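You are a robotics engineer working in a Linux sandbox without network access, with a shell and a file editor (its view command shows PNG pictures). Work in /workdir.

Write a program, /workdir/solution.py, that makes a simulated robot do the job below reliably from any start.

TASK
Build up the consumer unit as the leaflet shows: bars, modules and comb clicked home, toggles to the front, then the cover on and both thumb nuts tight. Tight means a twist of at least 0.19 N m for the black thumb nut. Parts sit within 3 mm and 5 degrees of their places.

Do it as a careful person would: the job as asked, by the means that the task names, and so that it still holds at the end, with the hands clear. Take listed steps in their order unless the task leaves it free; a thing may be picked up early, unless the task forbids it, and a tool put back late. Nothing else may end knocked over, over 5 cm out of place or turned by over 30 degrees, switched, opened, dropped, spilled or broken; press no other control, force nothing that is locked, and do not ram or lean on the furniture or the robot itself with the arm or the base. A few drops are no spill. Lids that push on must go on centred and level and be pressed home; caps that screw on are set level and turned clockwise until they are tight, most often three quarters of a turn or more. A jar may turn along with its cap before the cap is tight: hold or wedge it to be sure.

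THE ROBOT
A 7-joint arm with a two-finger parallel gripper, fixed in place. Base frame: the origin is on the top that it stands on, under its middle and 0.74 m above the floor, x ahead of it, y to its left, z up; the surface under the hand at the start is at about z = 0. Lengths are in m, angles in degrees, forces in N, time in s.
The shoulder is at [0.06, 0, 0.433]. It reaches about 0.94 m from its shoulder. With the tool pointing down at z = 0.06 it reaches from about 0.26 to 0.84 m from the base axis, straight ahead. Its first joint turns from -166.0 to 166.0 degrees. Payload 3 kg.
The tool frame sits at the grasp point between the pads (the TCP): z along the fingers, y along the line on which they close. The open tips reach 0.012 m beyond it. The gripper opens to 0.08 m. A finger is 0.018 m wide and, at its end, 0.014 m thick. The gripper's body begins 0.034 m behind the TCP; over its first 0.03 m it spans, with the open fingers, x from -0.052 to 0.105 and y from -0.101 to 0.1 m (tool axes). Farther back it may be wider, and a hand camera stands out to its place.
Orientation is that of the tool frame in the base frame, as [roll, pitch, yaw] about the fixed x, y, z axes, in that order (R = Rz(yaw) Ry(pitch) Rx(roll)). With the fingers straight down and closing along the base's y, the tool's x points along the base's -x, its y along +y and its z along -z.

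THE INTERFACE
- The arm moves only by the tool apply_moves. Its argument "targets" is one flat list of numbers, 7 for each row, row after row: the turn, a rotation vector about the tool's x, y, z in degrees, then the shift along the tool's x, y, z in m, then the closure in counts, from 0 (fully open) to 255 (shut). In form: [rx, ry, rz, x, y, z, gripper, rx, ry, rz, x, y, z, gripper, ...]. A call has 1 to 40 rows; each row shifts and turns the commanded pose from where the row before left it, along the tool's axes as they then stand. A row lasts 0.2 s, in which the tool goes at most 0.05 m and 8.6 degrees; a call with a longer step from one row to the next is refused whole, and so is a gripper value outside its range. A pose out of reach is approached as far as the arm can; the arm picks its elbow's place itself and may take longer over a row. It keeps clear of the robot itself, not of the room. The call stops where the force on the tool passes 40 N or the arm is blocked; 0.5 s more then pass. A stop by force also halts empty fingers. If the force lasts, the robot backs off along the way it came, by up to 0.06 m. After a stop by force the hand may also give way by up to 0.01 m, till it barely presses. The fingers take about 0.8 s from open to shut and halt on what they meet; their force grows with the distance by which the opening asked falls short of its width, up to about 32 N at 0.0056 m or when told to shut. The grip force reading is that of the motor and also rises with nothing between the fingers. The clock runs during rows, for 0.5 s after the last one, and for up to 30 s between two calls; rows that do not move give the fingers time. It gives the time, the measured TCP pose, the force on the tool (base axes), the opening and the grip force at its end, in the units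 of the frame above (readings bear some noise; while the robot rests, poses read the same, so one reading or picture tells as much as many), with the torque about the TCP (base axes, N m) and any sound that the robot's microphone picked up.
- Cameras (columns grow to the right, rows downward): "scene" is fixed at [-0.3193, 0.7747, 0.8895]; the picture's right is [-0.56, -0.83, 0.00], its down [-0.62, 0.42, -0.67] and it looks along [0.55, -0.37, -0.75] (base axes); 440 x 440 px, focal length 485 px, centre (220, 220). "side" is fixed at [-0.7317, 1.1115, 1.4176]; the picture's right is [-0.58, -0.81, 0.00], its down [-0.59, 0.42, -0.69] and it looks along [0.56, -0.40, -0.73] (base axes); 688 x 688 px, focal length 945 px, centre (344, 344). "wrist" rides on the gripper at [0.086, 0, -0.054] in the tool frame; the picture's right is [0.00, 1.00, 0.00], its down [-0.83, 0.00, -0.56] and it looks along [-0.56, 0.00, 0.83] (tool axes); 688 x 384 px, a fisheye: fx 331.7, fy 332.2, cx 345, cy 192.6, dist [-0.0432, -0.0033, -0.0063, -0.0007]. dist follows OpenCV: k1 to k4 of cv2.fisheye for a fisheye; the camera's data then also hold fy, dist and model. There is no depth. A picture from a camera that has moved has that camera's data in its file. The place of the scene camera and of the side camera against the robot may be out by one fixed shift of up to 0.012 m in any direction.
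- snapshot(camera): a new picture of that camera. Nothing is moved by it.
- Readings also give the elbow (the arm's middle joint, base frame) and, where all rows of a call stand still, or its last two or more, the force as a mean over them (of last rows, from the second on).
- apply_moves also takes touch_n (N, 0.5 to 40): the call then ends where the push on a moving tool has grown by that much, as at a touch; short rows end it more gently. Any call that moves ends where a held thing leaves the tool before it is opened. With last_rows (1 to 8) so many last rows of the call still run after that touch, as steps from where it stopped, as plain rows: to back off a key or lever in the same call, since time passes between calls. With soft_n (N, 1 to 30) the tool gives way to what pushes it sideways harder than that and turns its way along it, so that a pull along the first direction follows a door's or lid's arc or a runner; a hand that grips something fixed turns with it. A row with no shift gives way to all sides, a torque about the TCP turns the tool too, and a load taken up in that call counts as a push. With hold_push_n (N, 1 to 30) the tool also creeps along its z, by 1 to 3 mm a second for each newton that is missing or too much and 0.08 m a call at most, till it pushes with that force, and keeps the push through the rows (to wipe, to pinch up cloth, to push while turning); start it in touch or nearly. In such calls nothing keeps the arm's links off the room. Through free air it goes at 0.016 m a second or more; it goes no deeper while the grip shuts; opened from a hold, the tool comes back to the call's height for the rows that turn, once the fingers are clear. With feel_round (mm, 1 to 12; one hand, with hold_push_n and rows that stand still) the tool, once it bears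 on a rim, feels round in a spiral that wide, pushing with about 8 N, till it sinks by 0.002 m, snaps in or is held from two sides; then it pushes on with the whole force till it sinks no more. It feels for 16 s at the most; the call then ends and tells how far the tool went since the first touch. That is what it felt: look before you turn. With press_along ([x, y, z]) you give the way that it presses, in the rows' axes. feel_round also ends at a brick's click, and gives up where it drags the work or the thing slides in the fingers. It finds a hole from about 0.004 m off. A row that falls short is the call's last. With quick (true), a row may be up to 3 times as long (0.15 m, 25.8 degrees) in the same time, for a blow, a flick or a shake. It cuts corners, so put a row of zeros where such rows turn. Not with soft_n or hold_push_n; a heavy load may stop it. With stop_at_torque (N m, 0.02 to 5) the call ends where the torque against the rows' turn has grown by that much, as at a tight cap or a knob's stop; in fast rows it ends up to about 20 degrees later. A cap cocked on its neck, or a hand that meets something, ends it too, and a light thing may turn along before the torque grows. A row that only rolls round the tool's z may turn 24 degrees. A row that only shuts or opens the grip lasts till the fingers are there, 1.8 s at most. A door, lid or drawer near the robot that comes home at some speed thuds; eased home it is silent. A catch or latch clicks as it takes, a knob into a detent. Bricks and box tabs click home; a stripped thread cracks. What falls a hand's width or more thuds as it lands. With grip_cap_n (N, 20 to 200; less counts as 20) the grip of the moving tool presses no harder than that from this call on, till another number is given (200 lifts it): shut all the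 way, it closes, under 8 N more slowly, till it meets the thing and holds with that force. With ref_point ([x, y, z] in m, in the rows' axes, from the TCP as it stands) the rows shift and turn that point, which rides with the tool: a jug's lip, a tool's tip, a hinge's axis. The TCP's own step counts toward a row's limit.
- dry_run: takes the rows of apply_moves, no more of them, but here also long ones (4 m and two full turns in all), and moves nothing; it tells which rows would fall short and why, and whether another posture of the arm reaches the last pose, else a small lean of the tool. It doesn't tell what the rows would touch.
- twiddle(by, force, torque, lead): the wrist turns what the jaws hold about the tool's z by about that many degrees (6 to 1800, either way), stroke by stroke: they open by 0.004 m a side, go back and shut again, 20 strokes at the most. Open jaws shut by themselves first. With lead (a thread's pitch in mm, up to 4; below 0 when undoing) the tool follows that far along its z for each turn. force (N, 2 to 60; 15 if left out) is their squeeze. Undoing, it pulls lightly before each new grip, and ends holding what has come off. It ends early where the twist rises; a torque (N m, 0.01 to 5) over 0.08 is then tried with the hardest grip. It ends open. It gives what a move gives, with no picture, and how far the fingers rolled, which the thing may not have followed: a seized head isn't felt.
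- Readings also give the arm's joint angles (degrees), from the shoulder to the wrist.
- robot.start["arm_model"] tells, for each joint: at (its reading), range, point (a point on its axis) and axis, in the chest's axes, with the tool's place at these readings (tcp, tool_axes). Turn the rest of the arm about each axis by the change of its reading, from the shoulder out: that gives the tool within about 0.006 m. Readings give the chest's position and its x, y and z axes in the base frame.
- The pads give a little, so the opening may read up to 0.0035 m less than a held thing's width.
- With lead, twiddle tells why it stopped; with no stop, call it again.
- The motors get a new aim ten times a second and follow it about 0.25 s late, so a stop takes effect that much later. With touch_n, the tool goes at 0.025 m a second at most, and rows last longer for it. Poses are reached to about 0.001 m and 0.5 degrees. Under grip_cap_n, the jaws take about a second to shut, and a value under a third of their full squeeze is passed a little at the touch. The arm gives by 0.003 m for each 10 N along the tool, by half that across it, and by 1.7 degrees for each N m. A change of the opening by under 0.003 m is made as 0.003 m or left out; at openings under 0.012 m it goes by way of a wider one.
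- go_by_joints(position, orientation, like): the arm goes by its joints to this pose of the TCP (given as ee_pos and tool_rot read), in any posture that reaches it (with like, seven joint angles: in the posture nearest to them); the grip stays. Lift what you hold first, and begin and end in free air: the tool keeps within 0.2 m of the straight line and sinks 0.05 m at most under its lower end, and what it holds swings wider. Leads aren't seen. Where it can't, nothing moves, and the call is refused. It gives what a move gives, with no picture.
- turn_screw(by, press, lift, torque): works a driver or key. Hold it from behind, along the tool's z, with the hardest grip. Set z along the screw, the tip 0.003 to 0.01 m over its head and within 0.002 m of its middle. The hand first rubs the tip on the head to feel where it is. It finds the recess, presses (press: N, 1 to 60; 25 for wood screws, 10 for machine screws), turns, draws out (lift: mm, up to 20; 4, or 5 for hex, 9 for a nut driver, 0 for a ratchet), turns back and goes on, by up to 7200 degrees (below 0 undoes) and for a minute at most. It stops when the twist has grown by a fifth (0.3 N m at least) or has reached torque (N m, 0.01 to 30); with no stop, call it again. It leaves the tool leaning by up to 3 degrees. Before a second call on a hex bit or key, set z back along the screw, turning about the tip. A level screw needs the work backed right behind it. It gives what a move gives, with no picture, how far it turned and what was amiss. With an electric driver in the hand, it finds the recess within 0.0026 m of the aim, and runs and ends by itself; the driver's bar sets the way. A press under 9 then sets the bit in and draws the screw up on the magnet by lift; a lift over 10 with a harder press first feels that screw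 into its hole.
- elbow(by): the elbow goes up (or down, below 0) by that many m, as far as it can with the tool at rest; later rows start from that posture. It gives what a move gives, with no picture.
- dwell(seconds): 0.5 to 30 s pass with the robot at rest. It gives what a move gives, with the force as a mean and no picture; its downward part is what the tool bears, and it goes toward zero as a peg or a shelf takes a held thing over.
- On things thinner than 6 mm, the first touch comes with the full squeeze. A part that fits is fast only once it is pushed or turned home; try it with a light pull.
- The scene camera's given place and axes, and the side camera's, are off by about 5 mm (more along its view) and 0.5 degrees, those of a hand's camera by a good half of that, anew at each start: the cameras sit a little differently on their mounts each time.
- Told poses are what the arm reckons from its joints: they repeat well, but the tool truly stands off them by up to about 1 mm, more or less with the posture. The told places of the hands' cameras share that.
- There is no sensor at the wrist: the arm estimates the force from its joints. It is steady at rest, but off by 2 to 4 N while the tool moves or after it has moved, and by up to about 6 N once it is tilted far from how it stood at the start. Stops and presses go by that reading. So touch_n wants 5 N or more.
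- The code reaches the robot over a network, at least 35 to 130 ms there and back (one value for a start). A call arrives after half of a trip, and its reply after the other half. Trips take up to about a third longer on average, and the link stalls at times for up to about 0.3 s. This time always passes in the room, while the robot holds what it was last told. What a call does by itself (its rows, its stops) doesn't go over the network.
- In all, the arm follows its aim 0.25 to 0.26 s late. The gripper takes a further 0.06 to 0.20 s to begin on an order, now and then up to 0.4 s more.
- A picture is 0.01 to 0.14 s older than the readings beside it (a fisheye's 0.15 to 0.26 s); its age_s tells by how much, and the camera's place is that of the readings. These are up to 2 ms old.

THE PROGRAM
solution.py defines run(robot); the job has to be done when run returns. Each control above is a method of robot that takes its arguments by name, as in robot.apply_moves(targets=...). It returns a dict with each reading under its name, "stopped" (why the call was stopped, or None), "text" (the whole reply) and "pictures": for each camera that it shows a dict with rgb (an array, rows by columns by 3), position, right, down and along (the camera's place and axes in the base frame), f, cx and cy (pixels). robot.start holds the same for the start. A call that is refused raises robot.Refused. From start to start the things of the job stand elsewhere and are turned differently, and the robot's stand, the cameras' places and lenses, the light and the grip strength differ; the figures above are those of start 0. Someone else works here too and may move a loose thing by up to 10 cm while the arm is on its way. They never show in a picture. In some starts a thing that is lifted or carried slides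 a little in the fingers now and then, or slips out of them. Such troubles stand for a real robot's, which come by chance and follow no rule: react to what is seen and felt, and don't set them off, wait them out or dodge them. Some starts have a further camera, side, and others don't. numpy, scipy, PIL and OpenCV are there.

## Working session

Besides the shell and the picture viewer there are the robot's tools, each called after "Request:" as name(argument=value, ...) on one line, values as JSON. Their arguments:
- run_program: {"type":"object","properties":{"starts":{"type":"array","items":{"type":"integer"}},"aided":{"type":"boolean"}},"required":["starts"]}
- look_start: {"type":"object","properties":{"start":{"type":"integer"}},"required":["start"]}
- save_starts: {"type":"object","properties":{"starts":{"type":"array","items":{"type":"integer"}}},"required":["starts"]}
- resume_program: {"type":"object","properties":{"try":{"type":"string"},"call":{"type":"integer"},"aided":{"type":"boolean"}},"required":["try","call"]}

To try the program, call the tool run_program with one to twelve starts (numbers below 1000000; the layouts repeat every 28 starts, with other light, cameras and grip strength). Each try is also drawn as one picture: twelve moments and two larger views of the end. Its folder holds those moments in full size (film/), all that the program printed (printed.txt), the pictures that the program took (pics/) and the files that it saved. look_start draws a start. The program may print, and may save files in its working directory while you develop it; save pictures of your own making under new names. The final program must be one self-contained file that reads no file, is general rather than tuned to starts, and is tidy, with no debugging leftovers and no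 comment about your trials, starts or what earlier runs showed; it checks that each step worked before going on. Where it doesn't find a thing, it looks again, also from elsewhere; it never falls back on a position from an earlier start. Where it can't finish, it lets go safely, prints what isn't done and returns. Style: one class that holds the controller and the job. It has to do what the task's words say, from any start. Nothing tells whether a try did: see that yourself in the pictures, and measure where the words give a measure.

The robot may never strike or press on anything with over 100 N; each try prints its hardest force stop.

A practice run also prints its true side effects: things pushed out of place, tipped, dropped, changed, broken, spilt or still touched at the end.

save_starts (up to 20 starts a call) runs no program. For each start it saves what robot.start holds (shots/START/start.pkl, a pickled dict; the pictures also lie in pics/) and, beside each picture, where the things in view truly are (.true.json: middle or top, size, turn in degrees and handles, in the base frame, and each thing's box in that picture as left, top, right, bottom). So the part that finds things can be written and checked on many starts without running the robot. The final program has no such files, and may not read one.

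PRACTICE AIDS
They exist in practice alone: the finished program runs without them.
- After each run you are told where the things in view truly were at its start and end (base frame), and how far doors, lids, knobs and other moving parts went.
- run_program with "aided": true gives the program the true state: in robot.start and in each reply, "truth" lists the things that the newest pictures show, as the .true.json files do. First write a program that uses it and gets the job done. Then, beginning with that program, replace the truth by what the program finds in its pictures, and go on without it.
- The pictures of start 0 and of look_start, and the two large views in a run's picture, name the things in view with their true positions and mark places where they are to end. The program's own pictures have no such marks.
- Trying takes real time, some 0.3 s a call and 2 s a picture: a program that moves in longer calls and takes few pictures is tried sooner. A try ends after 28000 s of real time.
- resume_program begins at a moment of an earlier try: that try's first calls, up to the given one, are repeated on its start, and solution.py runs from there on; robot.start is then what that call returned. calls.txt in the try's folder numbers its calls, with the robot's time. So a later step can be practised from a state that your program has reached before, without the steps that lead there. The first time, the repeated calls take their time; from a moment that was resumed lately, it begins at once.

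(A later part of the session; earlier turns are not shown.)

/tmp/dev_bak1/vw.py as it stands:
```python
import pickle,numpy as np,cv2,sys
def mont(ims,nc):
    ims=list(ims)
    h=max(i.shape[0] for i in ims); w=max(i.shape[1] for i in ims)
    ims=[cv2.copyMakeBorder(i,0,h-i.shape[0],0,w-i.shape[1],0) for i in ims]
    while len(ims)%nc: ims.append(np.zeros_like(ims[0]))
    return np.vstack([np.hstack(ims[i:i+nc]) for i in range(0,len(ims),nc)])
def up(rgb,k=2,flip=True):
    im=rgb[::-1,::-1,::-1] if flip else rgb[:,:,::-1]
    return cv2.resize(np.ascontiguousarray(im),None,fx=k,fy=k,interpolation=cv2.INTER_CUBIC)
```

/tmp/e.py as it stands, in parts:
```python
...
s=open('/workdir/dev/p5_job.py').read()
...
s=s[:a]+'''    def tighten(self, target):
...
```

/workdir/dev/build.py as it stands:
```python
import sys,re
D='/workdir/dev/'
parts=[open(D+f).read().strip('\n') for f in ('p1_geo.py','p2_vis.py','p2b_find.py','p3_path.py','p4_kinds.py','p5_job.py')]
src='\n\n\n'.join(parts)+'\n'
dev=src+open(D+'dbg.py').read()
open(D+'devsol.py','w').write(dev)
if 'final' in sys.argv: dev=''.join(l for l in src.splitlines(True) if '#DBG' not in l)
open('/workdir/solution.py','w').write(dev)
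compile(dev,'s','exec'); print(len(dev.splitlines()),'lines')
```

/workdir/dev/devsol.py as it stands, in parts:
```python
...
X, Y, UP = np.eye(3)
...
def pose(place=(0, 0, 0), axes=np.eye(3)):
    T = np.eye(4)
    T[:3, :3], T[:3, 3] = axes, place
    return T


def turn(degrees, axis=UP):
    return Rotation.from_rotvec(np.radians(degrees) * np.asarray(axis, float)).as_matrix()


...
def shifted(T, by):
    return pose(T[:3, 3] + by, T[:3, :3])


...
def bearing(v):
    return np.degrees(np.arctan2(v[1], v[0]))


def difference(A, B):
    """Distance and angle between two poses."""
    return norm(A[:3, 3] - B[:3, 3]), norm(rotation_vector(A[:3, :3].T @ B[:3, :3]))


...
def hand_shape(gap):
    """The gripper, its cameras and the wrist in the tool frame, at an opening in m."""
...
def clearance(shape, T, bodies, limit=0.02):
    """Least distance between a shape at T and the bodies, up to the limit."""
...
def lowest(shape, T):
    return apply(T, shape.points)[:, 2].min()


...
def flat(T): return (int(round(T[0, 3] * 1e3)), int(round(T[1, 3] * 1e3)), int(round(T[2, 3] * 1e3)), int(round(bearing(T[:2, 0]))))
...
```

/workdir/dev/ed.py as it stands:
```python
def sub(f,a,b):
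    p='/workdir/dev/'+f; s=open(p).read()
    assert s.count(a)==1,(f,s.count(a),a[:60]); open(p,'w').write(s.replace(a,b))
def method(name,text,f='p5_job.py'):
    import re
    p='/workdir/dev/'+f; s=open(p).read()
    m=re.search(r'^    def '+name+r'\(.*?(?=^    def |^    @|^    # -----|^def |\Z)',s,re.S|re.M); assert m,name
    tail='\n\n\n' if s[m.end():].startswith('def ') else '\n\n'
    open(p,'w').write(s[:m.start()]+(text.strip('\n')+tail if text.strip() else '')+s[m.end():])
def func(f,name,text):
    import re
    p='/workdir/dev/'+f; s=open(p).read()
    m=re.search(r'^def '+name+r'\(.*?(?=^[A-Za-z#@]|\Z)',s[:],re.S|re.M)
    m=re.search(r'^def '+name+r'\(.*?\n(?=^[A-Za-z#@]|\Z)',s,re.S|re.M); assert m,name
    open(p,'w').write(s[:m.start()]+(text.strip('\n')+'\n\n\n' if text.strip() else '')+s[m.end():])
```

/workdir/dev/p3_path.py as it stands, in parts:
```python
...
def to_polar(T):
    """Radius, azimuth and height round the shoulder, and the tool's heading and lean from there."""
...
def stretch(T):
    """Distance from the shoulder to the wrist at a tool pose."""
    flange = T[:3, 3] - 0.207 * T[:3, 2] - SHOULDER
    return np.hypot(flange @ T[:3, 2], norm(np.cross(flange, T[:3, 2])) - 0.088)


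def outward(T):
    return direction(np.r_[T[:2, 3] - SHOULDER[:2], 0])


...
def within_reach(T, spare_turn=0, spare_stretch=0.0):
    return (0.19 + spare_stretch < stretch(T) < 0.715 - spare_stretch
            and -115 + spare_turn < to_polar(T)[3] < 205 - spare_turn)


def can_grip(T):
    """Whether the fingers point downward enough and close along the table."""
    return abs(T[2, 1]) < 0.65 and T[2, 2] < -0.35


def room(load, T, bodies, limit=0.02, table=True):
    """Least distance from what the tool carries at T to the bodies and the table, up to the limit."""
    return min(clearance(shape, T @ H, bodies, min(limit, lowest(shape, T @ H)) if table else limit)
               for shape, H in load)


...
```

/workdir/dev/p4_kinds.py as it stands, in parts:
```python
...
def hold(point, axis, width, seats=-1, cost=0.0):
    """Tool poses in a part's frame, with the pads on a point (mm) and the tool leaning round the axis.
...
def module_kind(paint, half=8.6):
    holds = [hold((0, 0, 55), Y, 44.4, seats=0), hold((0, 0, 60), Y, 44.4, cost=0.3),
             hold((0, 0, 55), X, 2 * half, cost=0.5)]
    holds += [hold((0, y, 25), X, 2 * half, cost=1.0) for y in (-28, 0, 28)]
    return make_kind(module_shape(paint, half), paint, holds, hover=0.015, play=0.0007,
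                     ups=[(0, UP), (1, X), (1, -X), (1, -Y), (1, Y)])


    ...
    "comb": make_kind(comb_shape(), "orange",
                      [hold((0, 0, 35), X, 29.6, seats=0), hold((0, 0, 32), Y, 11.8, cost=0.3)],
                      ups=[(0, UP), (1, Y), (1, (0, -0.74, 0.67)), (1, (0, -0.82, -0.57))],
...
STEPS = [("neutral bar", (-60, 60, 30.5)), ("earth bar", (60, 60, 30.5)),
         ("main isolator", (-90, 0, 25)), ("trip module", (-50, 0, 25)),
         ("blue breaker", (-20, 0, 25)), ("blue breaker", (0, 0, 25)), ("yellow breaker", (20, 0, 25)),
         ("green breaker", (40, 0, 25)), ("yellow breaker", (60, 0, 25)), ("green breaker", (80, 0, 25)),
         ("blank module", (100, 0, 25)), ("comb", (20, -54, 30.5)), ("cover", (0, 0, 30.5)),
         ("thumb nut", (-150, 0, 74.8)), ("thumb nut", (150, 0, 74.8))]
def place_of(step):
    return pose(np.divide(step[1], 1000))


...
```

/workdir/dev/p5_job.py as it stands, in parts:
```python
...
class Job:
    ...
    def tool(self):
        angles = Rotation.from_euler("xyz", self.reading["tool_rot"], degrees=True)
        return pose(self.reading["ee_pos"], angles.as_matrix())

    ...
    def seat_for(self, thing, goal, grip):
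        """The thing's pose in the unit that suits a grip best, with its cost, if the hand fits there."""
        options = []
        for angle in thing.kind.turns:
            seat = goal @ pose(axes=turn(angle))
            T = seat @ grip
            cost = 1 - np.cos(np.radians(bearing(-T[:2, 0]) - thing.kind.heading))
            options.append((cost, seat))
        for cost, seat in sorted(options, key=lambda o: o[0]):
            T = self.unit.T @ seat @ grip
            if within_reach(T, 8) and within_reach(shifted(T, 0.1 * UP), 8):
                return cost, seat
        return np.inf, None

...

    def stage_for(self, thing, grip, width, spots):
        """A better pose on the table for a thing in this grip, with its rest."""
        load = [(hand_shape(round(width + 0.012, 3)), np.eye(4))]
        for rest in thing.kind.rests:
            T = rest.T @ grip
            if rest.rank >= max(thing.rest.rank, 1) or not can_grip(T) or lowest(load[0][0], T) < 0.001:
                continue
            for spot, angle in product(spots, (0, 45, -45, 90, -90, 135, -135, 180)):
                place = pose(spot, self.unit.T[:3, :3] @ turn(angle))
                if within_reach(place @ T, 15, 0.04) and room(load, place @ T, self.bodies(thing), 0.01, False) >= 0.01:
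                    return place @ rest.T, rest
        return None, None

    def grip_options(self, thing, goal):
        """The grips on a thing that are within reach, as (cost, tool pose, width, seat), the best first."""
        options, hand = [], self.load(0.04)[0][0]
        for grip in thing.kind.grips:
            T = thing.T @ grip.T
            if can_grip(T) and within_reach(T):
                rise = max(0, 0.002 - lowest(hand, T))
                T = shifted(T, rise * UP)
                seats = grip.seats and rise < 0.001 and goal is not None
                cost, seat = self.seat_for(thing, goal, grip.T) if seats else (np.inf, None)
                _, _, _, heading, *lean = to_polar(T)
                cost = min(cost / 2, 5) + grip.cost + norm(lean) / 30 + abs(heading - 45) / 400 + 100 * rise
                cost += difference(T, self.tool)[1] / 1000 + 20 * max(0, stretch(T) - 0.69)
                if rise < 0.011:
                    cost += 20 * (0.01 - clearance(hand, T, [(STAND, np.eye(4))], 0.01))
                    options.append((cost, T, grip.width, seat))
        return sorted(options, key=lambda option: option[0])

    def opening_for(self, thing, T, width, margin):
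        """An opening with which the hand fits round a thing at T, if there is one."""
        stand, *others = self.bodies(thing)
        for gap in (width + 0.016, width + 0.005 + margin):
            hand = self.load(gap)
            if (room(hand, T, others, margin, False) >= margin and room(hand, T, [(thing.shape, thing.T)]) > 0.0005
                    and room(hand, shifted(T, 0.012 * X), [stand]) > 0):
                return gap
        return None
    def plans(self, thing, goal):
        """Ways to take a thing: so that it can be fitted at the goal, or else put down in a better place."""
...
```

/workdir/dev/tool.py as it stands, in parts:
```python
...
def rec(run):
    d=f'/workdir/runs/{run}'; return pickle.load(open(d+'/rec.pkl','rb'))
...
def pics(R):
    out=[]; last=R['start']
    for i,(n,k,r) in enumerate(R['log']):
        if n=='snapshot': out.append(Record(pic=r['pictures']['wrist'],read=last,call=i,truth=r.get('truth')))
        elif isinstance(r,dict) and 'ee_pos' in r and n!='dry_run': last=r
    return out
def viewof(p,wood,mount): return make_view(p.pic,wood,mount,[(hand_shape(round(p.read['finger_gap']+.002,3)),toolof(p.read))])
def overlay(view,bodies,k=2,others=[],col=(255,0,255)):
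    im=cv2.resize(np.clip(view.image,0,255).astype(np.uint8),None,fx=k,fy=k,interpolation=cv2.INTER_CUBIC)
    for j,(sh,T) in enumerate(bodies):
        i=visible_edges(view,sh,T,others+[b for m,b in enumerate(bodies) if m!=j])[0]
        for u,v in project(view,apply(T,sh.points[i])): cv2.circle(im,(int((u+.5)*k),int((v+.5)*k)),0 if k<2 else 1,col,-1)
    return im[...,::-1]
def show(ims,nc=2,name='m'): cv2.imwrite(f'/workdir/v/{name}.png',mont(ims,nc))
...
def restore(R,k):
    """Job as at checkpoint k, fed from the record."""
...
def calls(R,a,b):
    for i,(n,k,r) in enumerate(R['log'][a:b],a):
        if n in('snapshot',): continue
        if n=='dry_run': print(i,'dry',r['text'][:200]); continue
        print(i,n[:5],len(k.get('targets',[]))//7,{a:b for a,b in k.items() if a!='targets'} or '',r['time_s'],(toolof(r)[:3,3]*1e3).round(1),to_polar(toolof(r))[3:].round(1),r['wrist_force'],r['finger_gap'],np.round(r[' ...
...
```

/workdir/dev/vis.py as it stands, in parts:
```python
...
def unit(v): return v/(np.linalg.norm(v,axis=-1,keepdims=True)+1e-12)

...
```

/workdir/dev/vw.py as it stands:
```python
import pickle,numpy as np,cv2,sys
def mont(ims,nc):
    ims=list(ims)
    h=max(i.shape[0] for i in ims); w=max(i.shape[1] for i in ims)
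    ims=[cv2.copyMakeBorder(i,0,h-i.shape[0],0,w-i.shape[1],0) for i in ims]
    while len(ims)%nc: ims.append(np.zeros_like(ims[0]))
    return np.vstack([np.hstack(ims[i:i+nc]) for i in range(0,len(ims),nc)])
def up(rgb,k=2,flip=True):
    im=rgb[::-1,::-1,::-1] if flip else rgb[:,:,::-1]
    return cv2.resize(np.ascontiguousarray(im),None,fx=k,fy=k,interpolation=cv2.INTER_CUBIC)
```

```bash
cd /workdir; grep -A45 "== ('trip" runs/024_start0/notes.txt | grep -v "\[pic" | cut -c1-200 | awk '!/dry:/ || NR%8==0' | head -24; echo; grep -A400 "== ('cover" runs/024_start10/notes.txt | cut -c1-220 | grep -v "\[pic\|in hand\|error" | awk '!/dry:/ || NR%6==0' | head -40; echo;  grep -A400 "== ('cover" runs/024_start19/notes.txt | cut -c1-220 | grep -v "\[pic\|in hand\|error" | awk '!/dry:/ || NR%6==0' | head -14
```

```text
== ('trip module', (-50, 0, 25)) 0 204.1 [68.1, 25.3, -11.2, 138.5, 17.2, 17.4, -44.3]
   call 93 cpu 45
  plan trip module 0.05 [ 0.7  60.01  0.06 27.56  0.   -0.  ] 0.06 seat [ 0.  0. 20.] [ 0.  0. 20.]
  search trip module [(0.7, (412, 610, 0, -92), 0, 0), (0.69, (412, 610, 0, -92), 0, 0), (0.46, (414, 609, 0, 88), 0, 0)]
  plan trip module 0.04 [ 0.7  60.01  0.06 27.55 -0.   -0.  ] 0.06 seat [ 0.  0. 20.] [ 0.  0. 20.]
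SETBACK the trip module is no longer in the hand
== ('trip module', (-50, 0, 25)) 1 219.8 [69.6, 22.5, -14.1, 134.1, 13.5, 24.1, -41.9]
   call 102 cpu 46
  search trip module [(0.61, (436, 603, 19, -165), 90, 1), (0.6, (436, 603, 19, -175), 90, 1), (0.56, (436, 603, 18, 114), 90, 3)]
SETBACK the hand cannot get at the trip module
== ('trip module', (-50, 0, 25)) 2 235.0 [92.2, 7.1, -46.2, 131.9, 7.6, 43.4, -95.5]
   call 110 cpu 61
  search trip module [(0.62, (436, 602, 19, 123), 90, 1), (0.61, (436, 602, 19, 79), 90, 1), (0.57, (436, 602, 19, -78), 90, 1)]
  plan green breaker 5.1 [ 0.76 61.26  0.06 27.12 -0.   -0.  ] 0.06 (88, 553, 0, -94) [ 0.  0. 20.] [ 0.  0. 20.]
  plan green breaker 5.1 [ 0.76 61.26  0.06 27.12 -0.   -0.  ] 0.06 (88, 553, 0, -94) [ 0.  0. 20.] [ 0.  0. 20.]
  search green breaker [(0.16, (424, 685, 0, -79), 0, 0), (0.16, (424, 685, 0, -79), 0, 0), (0.14, (424, 685, 0, 99), 0, 0)]
  plan green breaker 5.3 [ 0.78 61.98  0.06 38.6   3.12 -3.91] 0.06 (88, 553, 0, -94) [ 0.  0. 20.] [ 0.  0. 20.]
  search green breaker [(0.13, (424, 684, 0, 100), 0, 0), (0.12, (424, 686, 0, -77), 0, 0), (0.12, (415, 700, 0, -108), 0, 0)]
  search green breaker [(0.6, (426, 675, 9, 113), 90, 1), (0.57, (426, 674, 10, 102), 91, 3), (0.56, (426, 674, 9, 102), 91, 3)]
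SETBACK the hand cannot get at the green breaker
== ('trip module', (-50, 0, 25)) 3 302.9 [87.0, 23.4, -32.6, 109.8, 15.9, 51.4, -100.4]
   call 131 cpu 88
  search trip module [(0.64, (436, 602, 19, 113), 90, 1), (0.63, (436, 602, 19, 77), 90, 1), (0.59, (436, 602, 19, 67), 90, 3)]
SETBACK the hand cannot get at the trip module

== ('cover', (0, 0, 30.5)) 0 558.6 [23.2, 18.8, -0.7, 158.8, 18.2, 2.3, 49.9]
   call 309 cpu 76
  plan thumb nut 5.98 [ 0.21 -7.23  0.02 62.74 13.33 -6.87] 0.041 (339, -173, 0, -135) [ 0.  0. 20.] [ 0.  0. 20.]
  plan thumb nut 5.09 [ 0.21 -6.91  0.01 47.42  0.   -0.  ] 0.041 (319, 207, 0, -90) [ 0.  0. 20.] [ 0.  0. 20.]
  plan thumb nut 5.09 [ 0.21 -6.91  0.01 47.42  0.   -0.  ] 0.041 (319, 207, 0, -90) [ 0.  0. 20.] [ 0.  0. 20.]
  search thumb nut [(0.61, (264, -25, 0, -15), 0, 0)]
  plan thumb nut 5.02 [ 0.21 -7.03  0.01 52.03  0.   -0.  ] 0.041 (319, 207, 0, -90) [ 0.  0. 20.] [ 0.  0. 20.]
   stopped: ["row 4 (row 4: the arm would meet the robot's body; short by 0.013 m and 0.0 degrees)"] [0.2, -0.3, 0.8]
SETBACK the hand stopped 75 mm and 0 degrees short
== ('cover', (0, 0, 30.5)) 1 571.1 [15.5, 31.3, -28.6, 173.1, -34.8, -25.4, -22.4]
   call 317 cpu 78
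  search cover [(0.82, (262, -243, 0, -31), 0, 0), (0.81, (262, -243, 0, 149), 0, 0), (0.74, (262, -243, 0, -31), 0, 3)]
  plan thumb nut 5.96 [ 0.21 -7.36  0.02 67.36 13.84 -5.77] 0.041 (339, -173, 0, -45) [ 0.  0. 20.] [ 0.  0. 20.]
  plan thumb nut 5.09 [ 0.21 -7.03  0.01 52.03  0.   -0.  ] 0.041 (319, 207, 0, -90) [ 0.  0. 20.] [ 0.  0. 20.]
  plan thumb nut 5.09 [ 0.21 -7.03  0.01 52.03  0.   -0.  ] 0.041 (319, 207, 0, -90) [ 0.  0. 20.] [ 0.  0. 20.]
  search thumb nut [(0.63, (264, -25, 0, -16), 0, 0)]
  plan thumb nut 5.02 [ 0.21 -7.05  0.01 50.55  0.   -0.  ] 0.041 (319, 207, 0, -90) [ 0.  0. 20.] [ 0.  0. 20.]
   stopped: ["row 4 (row 4: the arm would meet the robot's body; short by 0.007 m and 0.0 degrees)"] [0.1, -1.1, -0.5]
SETBACK the hand stopped 69 mm and 0 degrees short
== ('cover', (0, 0, 30.5)) 2 620.2 [14.3, 32.7, -27.0, 173.0, -33.3, -26.7, -22.0]
   call 335 cpu 90
  search cover [(0.82, (262, -243, 0, -31), 0, 0), (0.81, (262, -243, 0, 149), 0, 0), (0.74, (262, -243, 0, -31), 0, 3)]
  plan thumb nut 5.96 [ 0.2  -7.38  0.02 65.88 13.69 -6.13] 0.041 (339, -173, 0, -45) [ 0.  0. 20.] [ 0.  0. 20.]
  plan thumb nut 5.09 [ 0.21 -7.05  0.01 50.55  0.   -0.  ] 0.041 (319, 207, 0, -90) [ 0.  0. 20.] [ 0.  0. 20.]
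  plan thumb nut 5.09 [ 0.21 -7.05  0.01 50.55  0.   -0.  ] 0.041 (319, 207, 0, -90) [ 0.  0. 20.] [ 0.  0. 20.]
  search thumb nut [(0.59, (264, -25, 0, -144), 0, 0)]
  plan thumb nut 5.01 [ 0.21 -7.    0.01 43.   -0.    0.  ] 0.041 (319, 207, 0, -135) [ 0.  0. 20.] [ 0.  0. 20.]
   stopped: ["row 4 (row 4: the arm would meet the robot's body; short by 0.012 m and 0.0 degrees)"] [0.9, -0.2, 0.4]
SETBACK the hand stopped 74 mm and 0 degrees short
== ('cover', (0, 0, 30.5)) 3 670.0 [14.1, 31.1, -27.1, 173.3, -33.2, -25.5, -15.2]
   call 353 cpu 103
  search cover [(0.81, (262, -243, 0, 149), 0, 0), (0.73, (262, -243, 0, 149), 0, 3), (0.73, (262, -243, 0, 149), 0, 3)]
  plan cover 0.19 [  0.34 -59.1    0.06  27.85  -0.     0.  ] 0.027 seat [ 0.  0. 20.] [ 15.41 -25.74   3.  ]
  search cover [(0.81, (262, -243, 0, -31), 0, 0), (0.81, (262, -243, 0, 149), 0, 0), (0.74, (262, -243, 0, -31), 0, 3)]
  plan cover 0.04 [  0.34 -59.09   0.06  27.83   0.     0.  ] 0.027 seat [ 0.  0. 20.] [ 15.41 -25.74   3.  ]
   unit [ 0.6  -0.14  0.   -0.   -0.   -0.23] 0.64
   lowered [-0.21 -0.81  0.98  0.27  0.14  0.03] [-0.4, 0.3, -4.0] None
   lowered [-0.09 -0.08  1.18  0.37  0.14  0.13] [0.4, -1.3, -1.3] None
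   seated [-0.05 -0.57  1.01  0.08  0.11  0.13] 0.86
== ('thumb nut', (-150, 0, 74.8)) 0 766.5 [0.2, 20.2, 5.1, 147.0, -6.9, 12.9, -33.1]

== ('cover', (0, 0, 30.5)) 0 547.9 [89.5, 20.8, -23.1, 156.6, 61.4, 9.4, 4.2]
   call 317 cpu 80
  plan thumb nut 0.13 [ 0.41 10.41  0.01 -5.91 -0.    0.  ] 0.041 seat [ 0.  0. 20.] [ 0.  0. 20.]
  plan thumb nut 7.86 [  0.13  36.38   0.02 -37.87  30.69  39.47] 0.041 (59, 375, 0, -88) [ 0.  0. 20.] [ 0.  0. 20.]
  plan thumb nut 7.86 [  0.13  36.38   0.02 -37.87  30.69  39.47] 0.041 (59, 375, 0, -88) [ 0.  0. 20.] [ 0.  0. 20.]
  search thumb nut [(0.23, (158, 75, 0, -176), 0, 0)]
   dry: would fall short: row 5 (row 5: the arm would meet the robot's body; short by 0.008 m and 0.0 degrees; another posture of the arm reaches the last pose)
  plan thumb nut 7.82 [  0.13  36.69   0.02 -32.19  26.64  42.31] 0.041 (59, 375, 0, -88) [29.69 -4.34  3.  ] [29.69 -4.34  3.  ]
  search thumb nut [(0.21, (158, 75, 0, -1), 0, 0), (0.21, (158, 75, 0, -44), 0, 0)]
   dry: would fall short: row 4, 5, 6 (row 4: the arm would meet the robot's body; short by 0.023 m and 0.0 degrees; another posture of the arm reaches the last pose)
  plan thumb nut 7.82 [  0.13  36.5    0.02 -38.    30.78  39.4 ] 0.041 (59, 375, 0, 2) [ 0.  0. 20.] [ 0.  0. 20.]
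  search thumb nut [(0.27, (158, 75, 0, 15), 0, 0), (0.0, (219, 49, 0, -145), 0, 0), (0.0, (215, 49, 0, 156), 0, 0)]
   dry: would fall short: row 6 (row 6: the arm would meet the robot's body; short by 0.004 m and 0.0 degrees; another posture of the arm reaches the last pose)
  plan thumb nut 7.84 [  0.13  36.86   0.02 -21.86  18.62  46.4 ] 0.041 (59, 375, 0, 2) [ 0.  0. 20.] [ 0.  0. 20.]
```

```bash
cd /workdir; cat > /tmp/c.py <<'E'
exec(open('/workdir/dev/tool.py').read())
R=rec('024_start0/'); k=R['states'][4]['call']; calls(R,k-4,k+1)
job=restore(R,5); P=[p for p in pics(R) if k<p.call<R['states'][5]['call']]
views=[viewof(p,job.wood,job.mount) for p in P]
B=[(t.shape,t.T) for t in job.things if t.name in('trip module','green breaker','leaflet')]
show([overlay(v,B,1) for v in views[:4]],2)
E
python3 /tmp/c.py | cut -c1-200
```

```text
98 apply 8 {'touch_n': 12} 213.6 [412.1 609.5  60. ] [27.6 -0.   0.1] [-0.8, -0.3, 4.9] 0.0609 [ 68  61 -10  82  14  39 -35]  
99 apply 1  215.3 [411.8 609.3  60.1] [27.6 -0.1 -0.3] [0.5, -1.3, 3.2] 0.0449 [ 68  61 -10  82  14  38 -35]  
100 apply 8  217.4 [412.  609.7 179.4] [27.6 -0.   0.2] [0.3, 0.7, -0.9] 0.0449 [ 70  47 -13  88  12  47 -35]  
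101 apply 15  219.8 [363.4 415.7 172.6] [32.2  0.1 -0.5] [1.4, -0.1, 3.8] 0.0 [ 70  22 -14 134  14  24 -42] stopped in row 9: the held thing left the tool; the commanded pose is now the measured one 
102 apply 1  220.7 [363.5 416.1 172.6] [32.2  0.2 -0.5] [1.6, 0.2, 4.2] 0.0119 [ 70  22 -14 134  14  24 -42]  
```

View /workdir/v/m.png

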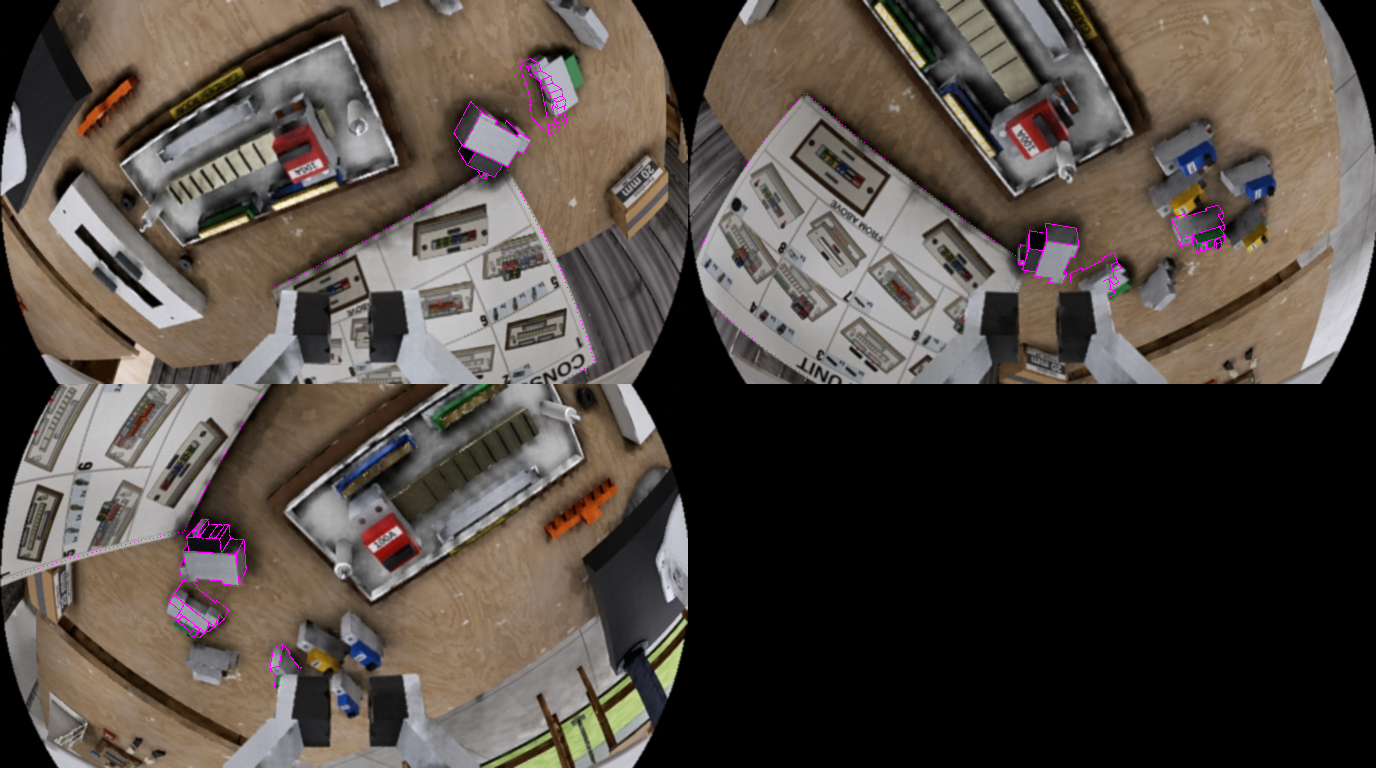

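```bash
cd /workdir; cat > /tmp/c.py <<'E'
exec(open('/workdir/dev/tool.py').read())
R=rec('024_start10/'); calls(R,308,320)
R=rec('024_start2/'); k=[s['call'] for s in R['states']][12]; calls(R,k-1,k+22)
E
python3 /tmp/c.py | cut -c1-180 | grep -v "dry every"; grep -A12 "== ('cover" runs/024_start2/notes.txt | cut -c1-200 | grep plan; ls runs/019_start0; cat runs/019_start0/*.txt | grep -v "^[0-9]* [0-9.]* s" | head -20 | cut -c1-200
```

```text
312 apply 24  567.1 [310.4 -30.8 110.8] [47.6  0.1 -0.1] [-0.1, -0.8, -0.8] 0.0412 [ 10  20 -27 174 -38 -14 -18]  
315 apply 1  568.9 [310.6 -30.8 110.9] [47.6  0.1 -0.1] [0.0, -0.8, -0.9] 0.0412 [ 10  20 -27 174 -39 -14 -18]  
316 apply 11 {'touch_n': 12} 571.1 [293.3 -29.   82.8] [52.3 -0.2 -0.1] [0.2, -0.3, 0.8] 0.0412 [ 16  31 -29 173 -35 -25 -22]  {'out of reach, approached as far as the arm can': "r
317 apply 1  572.2 [293.2 -29.   82.7] [52.3 -0.2 -0.1] [0.2, -0.3, 0.7] 0.0533 [ 16  31 -29 173 -35 -25 -22]  
318 apply 10  574.8 [416.6 -41.3 202.8] [51.8 -0.1 -0. ] [-0.3, 0.1, -1.6] 0.0533 [-37  -1  31 164   2  18 -53]  
319 apply 1  575.6 [416.5 -41.3 202.7] [51.8 -0.2 -0.1] [-0.3, 0.1, -1.5] 0.0533 [-37  -1  31 164   2  18 -53]  
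295 dry would fall short: row 13, 14, 15 (row 13: the arm would meet the robot's body; short by 0.008 m and 0.0 degrees; another posture of the arm reaches the last pose)
296 dry would fall short: row 13, 14, 15 (row 13: the arm would meet the robot's body; short by 0.008 m and 0.0 degrees; another posture of the arm reaches the last pose)
299 apply 23  555.5 [217.6 -96.1 110.3] [ 53.9 -32.2  23.9] [-1.1, 0.4, 3.0] 0.0414 [ 47  28 -46 169   8  30 -33]  
301 dry would fall short: row 10 (row 10: the arm would meet the robot's body; short by 0.015 m and 0.0 degrees; another posture of the arm reaches the last pose)
302 dry would fall short: row 10 (row 10: the arm would meet the robot's body; short by 0.015 m and 0.0 degrees; another posture of the arm reaches the last pose)
304 apply 1  558.4 [217.7 -96.1 110.4] [ 53.9 -32.2  23.9] [-1.1, 0.4, 3.1] 0.0414 [ 47  28 -46 169   8  30 -33]  
305 apply 11 {'touch_n': 12} 563.9 [180.8 -73.3  16.5] [ 52.3 -31.7  24.3] [-2.5, 0.2, 2.9] 0.0414 [ 24  47 -16 163  20  11 -32]  
306 apply 1  565.1 [180.8 -73.3  16.5] [ 52.3 -31.7  24.3] [-2.4, 0.2, 3.1] 0.0248 [ 24  47 -16 163  20  11 -32]  
307 apply 11  568.0 [ 265.4 -124.1  170.7] [ 52.2 -31.6  24.3] [-2.8, 1.5, -0.7] 0.0248 [ 64  20 -73 164  -4  44 -31]  
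308 apply 5  569.6 [ 270.4 -126.1  280.3] [ 51.9 -31.5  24.5] [-1.5, -0.7, 0.7] 0.0248 [ 109   33 -118  163    3   66  -44]  
  plan thumb nut 0.15 [  0.34 -44.85   0.01  73.34  -0.     0.  ] 0.041 seat [ 0.  0. 20.] [ 0.  0. 20.]
  plan thumb nut 7.07 [  0.14 -31.44   0.02  53.93 -32.33  23.55] 0.041 (367, 98, 0, -142) [ 0.  0. 20.] [ 0.  0. 20.]
  plan thumb nut 7.07 [  0.14 -31.44   0.02  53.93 -32.33  23.55] 0.041 (367, 98, 0, -142) [ 0.  0. 20.] [ 0.  0. 20.]
  plan thumb nut 6.98 [  0.14 -31.13   0.02  52.13 -31.58  24.56] 0.041 (367, 98, 0, -142) [ 0.  0. 20.] [ 0.  0. 20.]
calls.txt
film
film.png
map.txt
pics
printed.txt
solution.py
0.163 0.04 180 ['j6:207(9)', 'B:188(1)', 'B:168(-6)', 'B:148(-7)', 'B:133(-6)', 'ok']
0.163 0.04 0 ['B:253(1)', 'B:156(-5)', 'B:146(-1)', 'B:136(-1)', 'B:128(1)', 'ok']
0.163 0.04 90 ['B:250(3)', 'B:232(-2)', 'B:195(6)', 'B:196(23)', 'B:186(14)', 'B:179(10)']
0.163 0.04 -90 ['B:249(2)', 'B:232(-2)', 'B:195(6)', 'B:196(23)', 'B:186(14)', 'B:179(10)']
0.163 0.04 135 ['B:230(-9)', 'B:214(-6)', 'B:190(3)', 'B:183(16)', 'B:181(13)', 'B:175(9)']
0.163 0.04 -135 ['B:229(-7)', 'B:211(-1)', 'B:189(3)', 'B:184(18)', 'B:181(13)', 'B:175(9)']
0.075 0.014 180 ['B:200(2)', 'B:190(5)', 'B:171(-2)', 'B:154(-5)', 'B:136(-6)', 'B:124(-6)']
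0.075 0.014 0 ['B:258(6)', 'B:234(-4)', 'B:205(-4)', 'B:166(-14)', 'B:135(-17)', 'ok']
0.075 0.014 90 ['B:251(4)', 'B:235(0)', 'B:215(-1)', 'B:189(3)', 'B:169(10)', 'B:161(15)']
0.075 0.014 -90 ['B:249(2)', 'B:235(0)', 'B:215(-1)', 'B:189(3)', 'B:169(10)', 'B:161(15)']
0.075 0.014 135 ['B:230(-9)', 'B:215(-8)', 'B:196(-8)', 'B:178(-3)', 'B:156(-1)', 'B:147(5)']
0.075 0.014 -135 ['j4:early0', 'B:220(-3)', 'B:197(-7)', 'B:178(-3)', 'B:156(-1)', 'B:147(5)']
-0.074 0.014 180 ['j6:280(82)', 'B:188(3)', 'B:171(-2)', 'B:155(-4)', 'B:136(-6)', 'B:125(-5)']
-0.074 0.014 0 ['B:258(6)', 'B:234(-4)', 'B:206(-3)', 'B:156(-20)', 'B:125(-26)', 'ok']
-0.074 0.014 90 ['B:252(5)', 'B:235(0)', 'B:215(-1)', 'B:190(4)', 'B:169(10)', 'B:160(14)']
-0.074 0.014 -90 ['B:249(2)', 'B:235(0)', 'B:215(-1)', 'B:189(3)', 'B:169(10)', 'B:161(15)']
-0.074 0.014 135 ['j6:284(45)', 'B:214(-8)', 'B:196(-4)', 'B:178(-3)', 'B:156(-1)', 'B:147(5)']
-0.074 0.014 -135 ['B:231(-8)', 'B:215(-8)', 'B:197(-7)', 'B:178(-3)', 'B:156(-1)', 'B:147(5)']
0.21 0.04 180 ['B:200(2)', 'B:188(1)', 'B:168(-6)', 'B:148(-7)', 'B:133(-6)', 'ok']
0.21 0.04 0 ['B:253(1)', 'B:156(-5)', 'B:146(-1)', 'B:136(-1)', 'B:126(-1)', 'ok']Traceback (most recent call last):
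  File "/tmp/c.py", line 3, in <module>
    R=rec('024_start2/'); k=[s['call'] for s in R['states']][12]; calls(R,k-1,k+22)
                                                                  ~~~~~^^^^^^^^^^^^
  File "<string>", line 49, in calls
TypeError: tuple indices must be integers or slices, not str
```

```bash
cd /workdir; cat > /tmp/e.py <<'E'
exec(open('/workdir/dev/ed.py').read())
J='p5_job.py'; P='p3_path.py'; K='p4_kinds.py'
sub(K,'''    holds += [hold((0, y, 25), X, 2 * half, cost=1.0) for y in (-28, 0, 28)]
''','''    holds += [hold((0, y, 25), X, 2 * half, cost=1.0) for y in (-28, 0, 28)]
    holds += [hold((0, 7, 35.2), UP, 60.3, cost=0.5), hold((0, 32, 22.8), UP, 45.5, cost=0.5),
              hold((0, -32, 10.6), UP, 21.2, cost=1.0)]
''')
sub(K,'''[hold((0, 0, 35), X, 29.6, seats=0), hold((0, 0, 32), Y, 11.8, cost=0.3)],''','''[hold((0, 0, 35), X, 29.6, seats=0), hold((0, 0, 32), Y, 11.8, cost=0.3),
                       hold((0, 0, 20), UP, 40, cost=0.5), hold((-50, 0, 11), UP, 22, cost=0.7),
                       hold((50, 0, 11), UP, 22, cost=0.7)],''')
method('stage_for','''
    def rests_for(self, thing, grip, width):
        """The ways in which a thing can be put down with this grip, the best first."""
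        hand = hand_shape(round(width + 0.012, 3))
        return [rest for rest in thing.kind.rests if can_grip(rest.T @ grip) and lowest(hand, rest.T @ grip) > 0.001]

    def stage_for(self, thing, grip, width, spots):
        """A pose on the table, with room round it, for a thing in this grip; and its rest."""
        load, bodies = self.load(width + 0.012)[:1], self.bodies(thing)
        for rest, spot in product(self.rests_for(thing, grip, width), spots):
            stages = [pose(spot, self.unit.T[:3, :3] @ turn(angle)) @ rest.T for angle in (0, 45, -45, 90, -90, 135, -135, 180)]
            for stage in sorted(stages, key=lambda S: round(S[:3, 2] @ outward(S), 1)):
                T = stage @ grip
                if (within_reach(T, 15, 0.04) and T[:3, 2] @ outward(T) > -0.4
                        and room(load, T, bodies, 0.01, False) >= 0.01):
                    return stage, rest
        return None, None
''')
method('grip_options','''
    def grip_options(self, thing, goal):
        """The grips on a thing that are within reach, as (cost, tool pose, width, seat), the best first."""
        options, hand, stand = [], self.load(0.04)[0][0], self.bodies()[:1]
        for grip in thing.kind.grips:
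            T = thing.T @ grip.T
            if not (can_grip(T) and within_reach(T)):
                continue
            pad = np.abs(T[2, :3]) @ [0.009, 0, 0.007]
            rises = np.arange(max(0, 0.002 - lowest(hand, T)), pad + 0.002, 0.003)
            costs = [60 * (rise - clearance(hand, shifted(T, rise * UP), stand, 0.006)) for rise in rises]
            if not costs:
                continue
            rise = rises[np.argmin(costs)]
            seats = grip.seats and rise < 0.001 and goal is not None
            cost, seat = self.seat_for(thing, goal, grip.T) if seats else (0, None)
            T = shifted(T, rise * UP)
            if seat is None:
                rests = self.rests_for(thing, inv(thing.T) @ T, grip.width)
                cost = 5 + 3 * rests[0].rank if rests else np.inf
            _, _, _, heading, *lean = to_polar(T)
            cost += min(costs) + grip.cost + norm(lean) / 30 + abs(heading - 45) / 400 + abs(T[2, 1])
            cost += difference(T, self.tool)[1] / 1000 + 20 * max(0, stretch(T) - 0.69)
            options.append((cost, T, grip.width, seat))
        return sorted((option for option in options if option[0] < np.inf), key=lambda option: option[0])
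''')
sub(J,'''            cost = 1 - np.cos(np.radians(bearing(-T[:2, 0]) - thing.kind.heading))''','''            cost = (1 - np.cos(np.radians(bearing(-T[:2, 0]) - thing.kind.heading))) / 2''')
E
python3 /tmp/e.py; python3 dev/build.py; cat > /tmp/c.py <<'E'
exec(open('/workdir/dev/tool.py').read())
from itertools import islice
def lst(job,th,goal,n=5):
    t0=time.time(); L=list(islice(job.plans(th,goal),n*3)); 
    for p in L[::3]: print('  ',th.name,round(p.cost,2),to_polar(p.T).round(3),'stand',round(room(job.load(p.gap),p.T,job.bodies()[:1],.02,False)*1e3),p.rest and p.rest.rank,(p.way_down[-1]-p.T)[:3,3]*1e3)
    print(len(L),round(time.time()-t0,1),'s'); return L
R=rec('024_start0/'); job=restore(R,6)
for th in job.things:
    if th.rest.rank: lst(job,th,place_of(STEPS[3]),2)
out={}
for run in ('024_start10/','024_start19/'):
    R=rec(run); job=restore(R,12)
    for th in job.things:
        if 'nut' in th.name and th.T[0,3]<.3: print(flat(th.T)); out[run,flat(th.T)]=[(p.way_down+[p.T]+p.way_up) for p in lst(job,th,None,4)]
pickle.dump(out,open('/workdir/dev/cands.pkl','wb'))
E
python3 /tmp/c.py
```

```text
1543 lines
0 0.3 s
   trip module 8.39 [  0.69  55.42   0.02 -14.56  -0.     0.  ] stand 20 1 [ 0.  0. 20.]
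   trip module 8.56 [  0.69  55.43   0.02 -14.57  -1.26  -4.84] stand 20 1 [ 0.  0. 20.]
6 0.6 s
(264, -25, 0, -4)
   thumb nut 4.73 [ 0.21 -6.91  0.01 47.42  0.   -0.  ] stand 20 0 [ 0.  0. 20.]
   thumb nut 4.78 [ 0.21 -6.91  0.01 62.42  0.   -0.  ] stand 18 0 [ 0.  0. 20.]
   thumb nut 4.94 [ 0.2  -7.    0.01 47.51  3.69 -3.38] stand 20 0 [ 0.  0. 20.]
   thumb nut 4.98 [ 0.21 -6.88  0.01 17.39 -1.49  4.77] stand 16 0 [ 0.  0. 20.]
12 1.9 s
(182, 31, 0, -48)
   thumb nut 6.26 [  0.13  14.01   0.01 162.99   2.92   9.56] stand -7 0 [29.11  7.26  3.  ]
   thumb nut 6.28 [  0.13  14.11   0.01 177.89   0.37   9.99] stand -7 0 [29.09  7.32  3.  ]
   thumb nut 6.64 [  0.13  13.29   0.02 -31.29  23.37  38.46] stand 6 0 [ 0.  0. 20.]
   thumb nut 6.92 [ 0.13 14.45  0.02 12.56 -8.7  39.04] stand -3 0 [ 0.  0. 20.]
12 2.2 s
(159, 76, 0, 164)
   thumb nut 7.23 [  0.13  36.46   0.02 -37.95  27.68  35.48] stand -4 0 [ 0.  0. 20.]
   thumb nut 7.53 [  0.13  36.3    0.03 -37.8   33.71  43.46] stand 12 0 [ 0.  0. 20.]
   thumb nut 7.33 [  0.13  36.81   0.02 -23.31  17.81  41.33] stand -6 0 [ 0.  0. 20.]
   thumb nut 7.53 [  0.13  36.3    0.03 -37.8   33.71  43.46] stand 12 0 [ 0.  0. 20.]
11 3.9 s
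```

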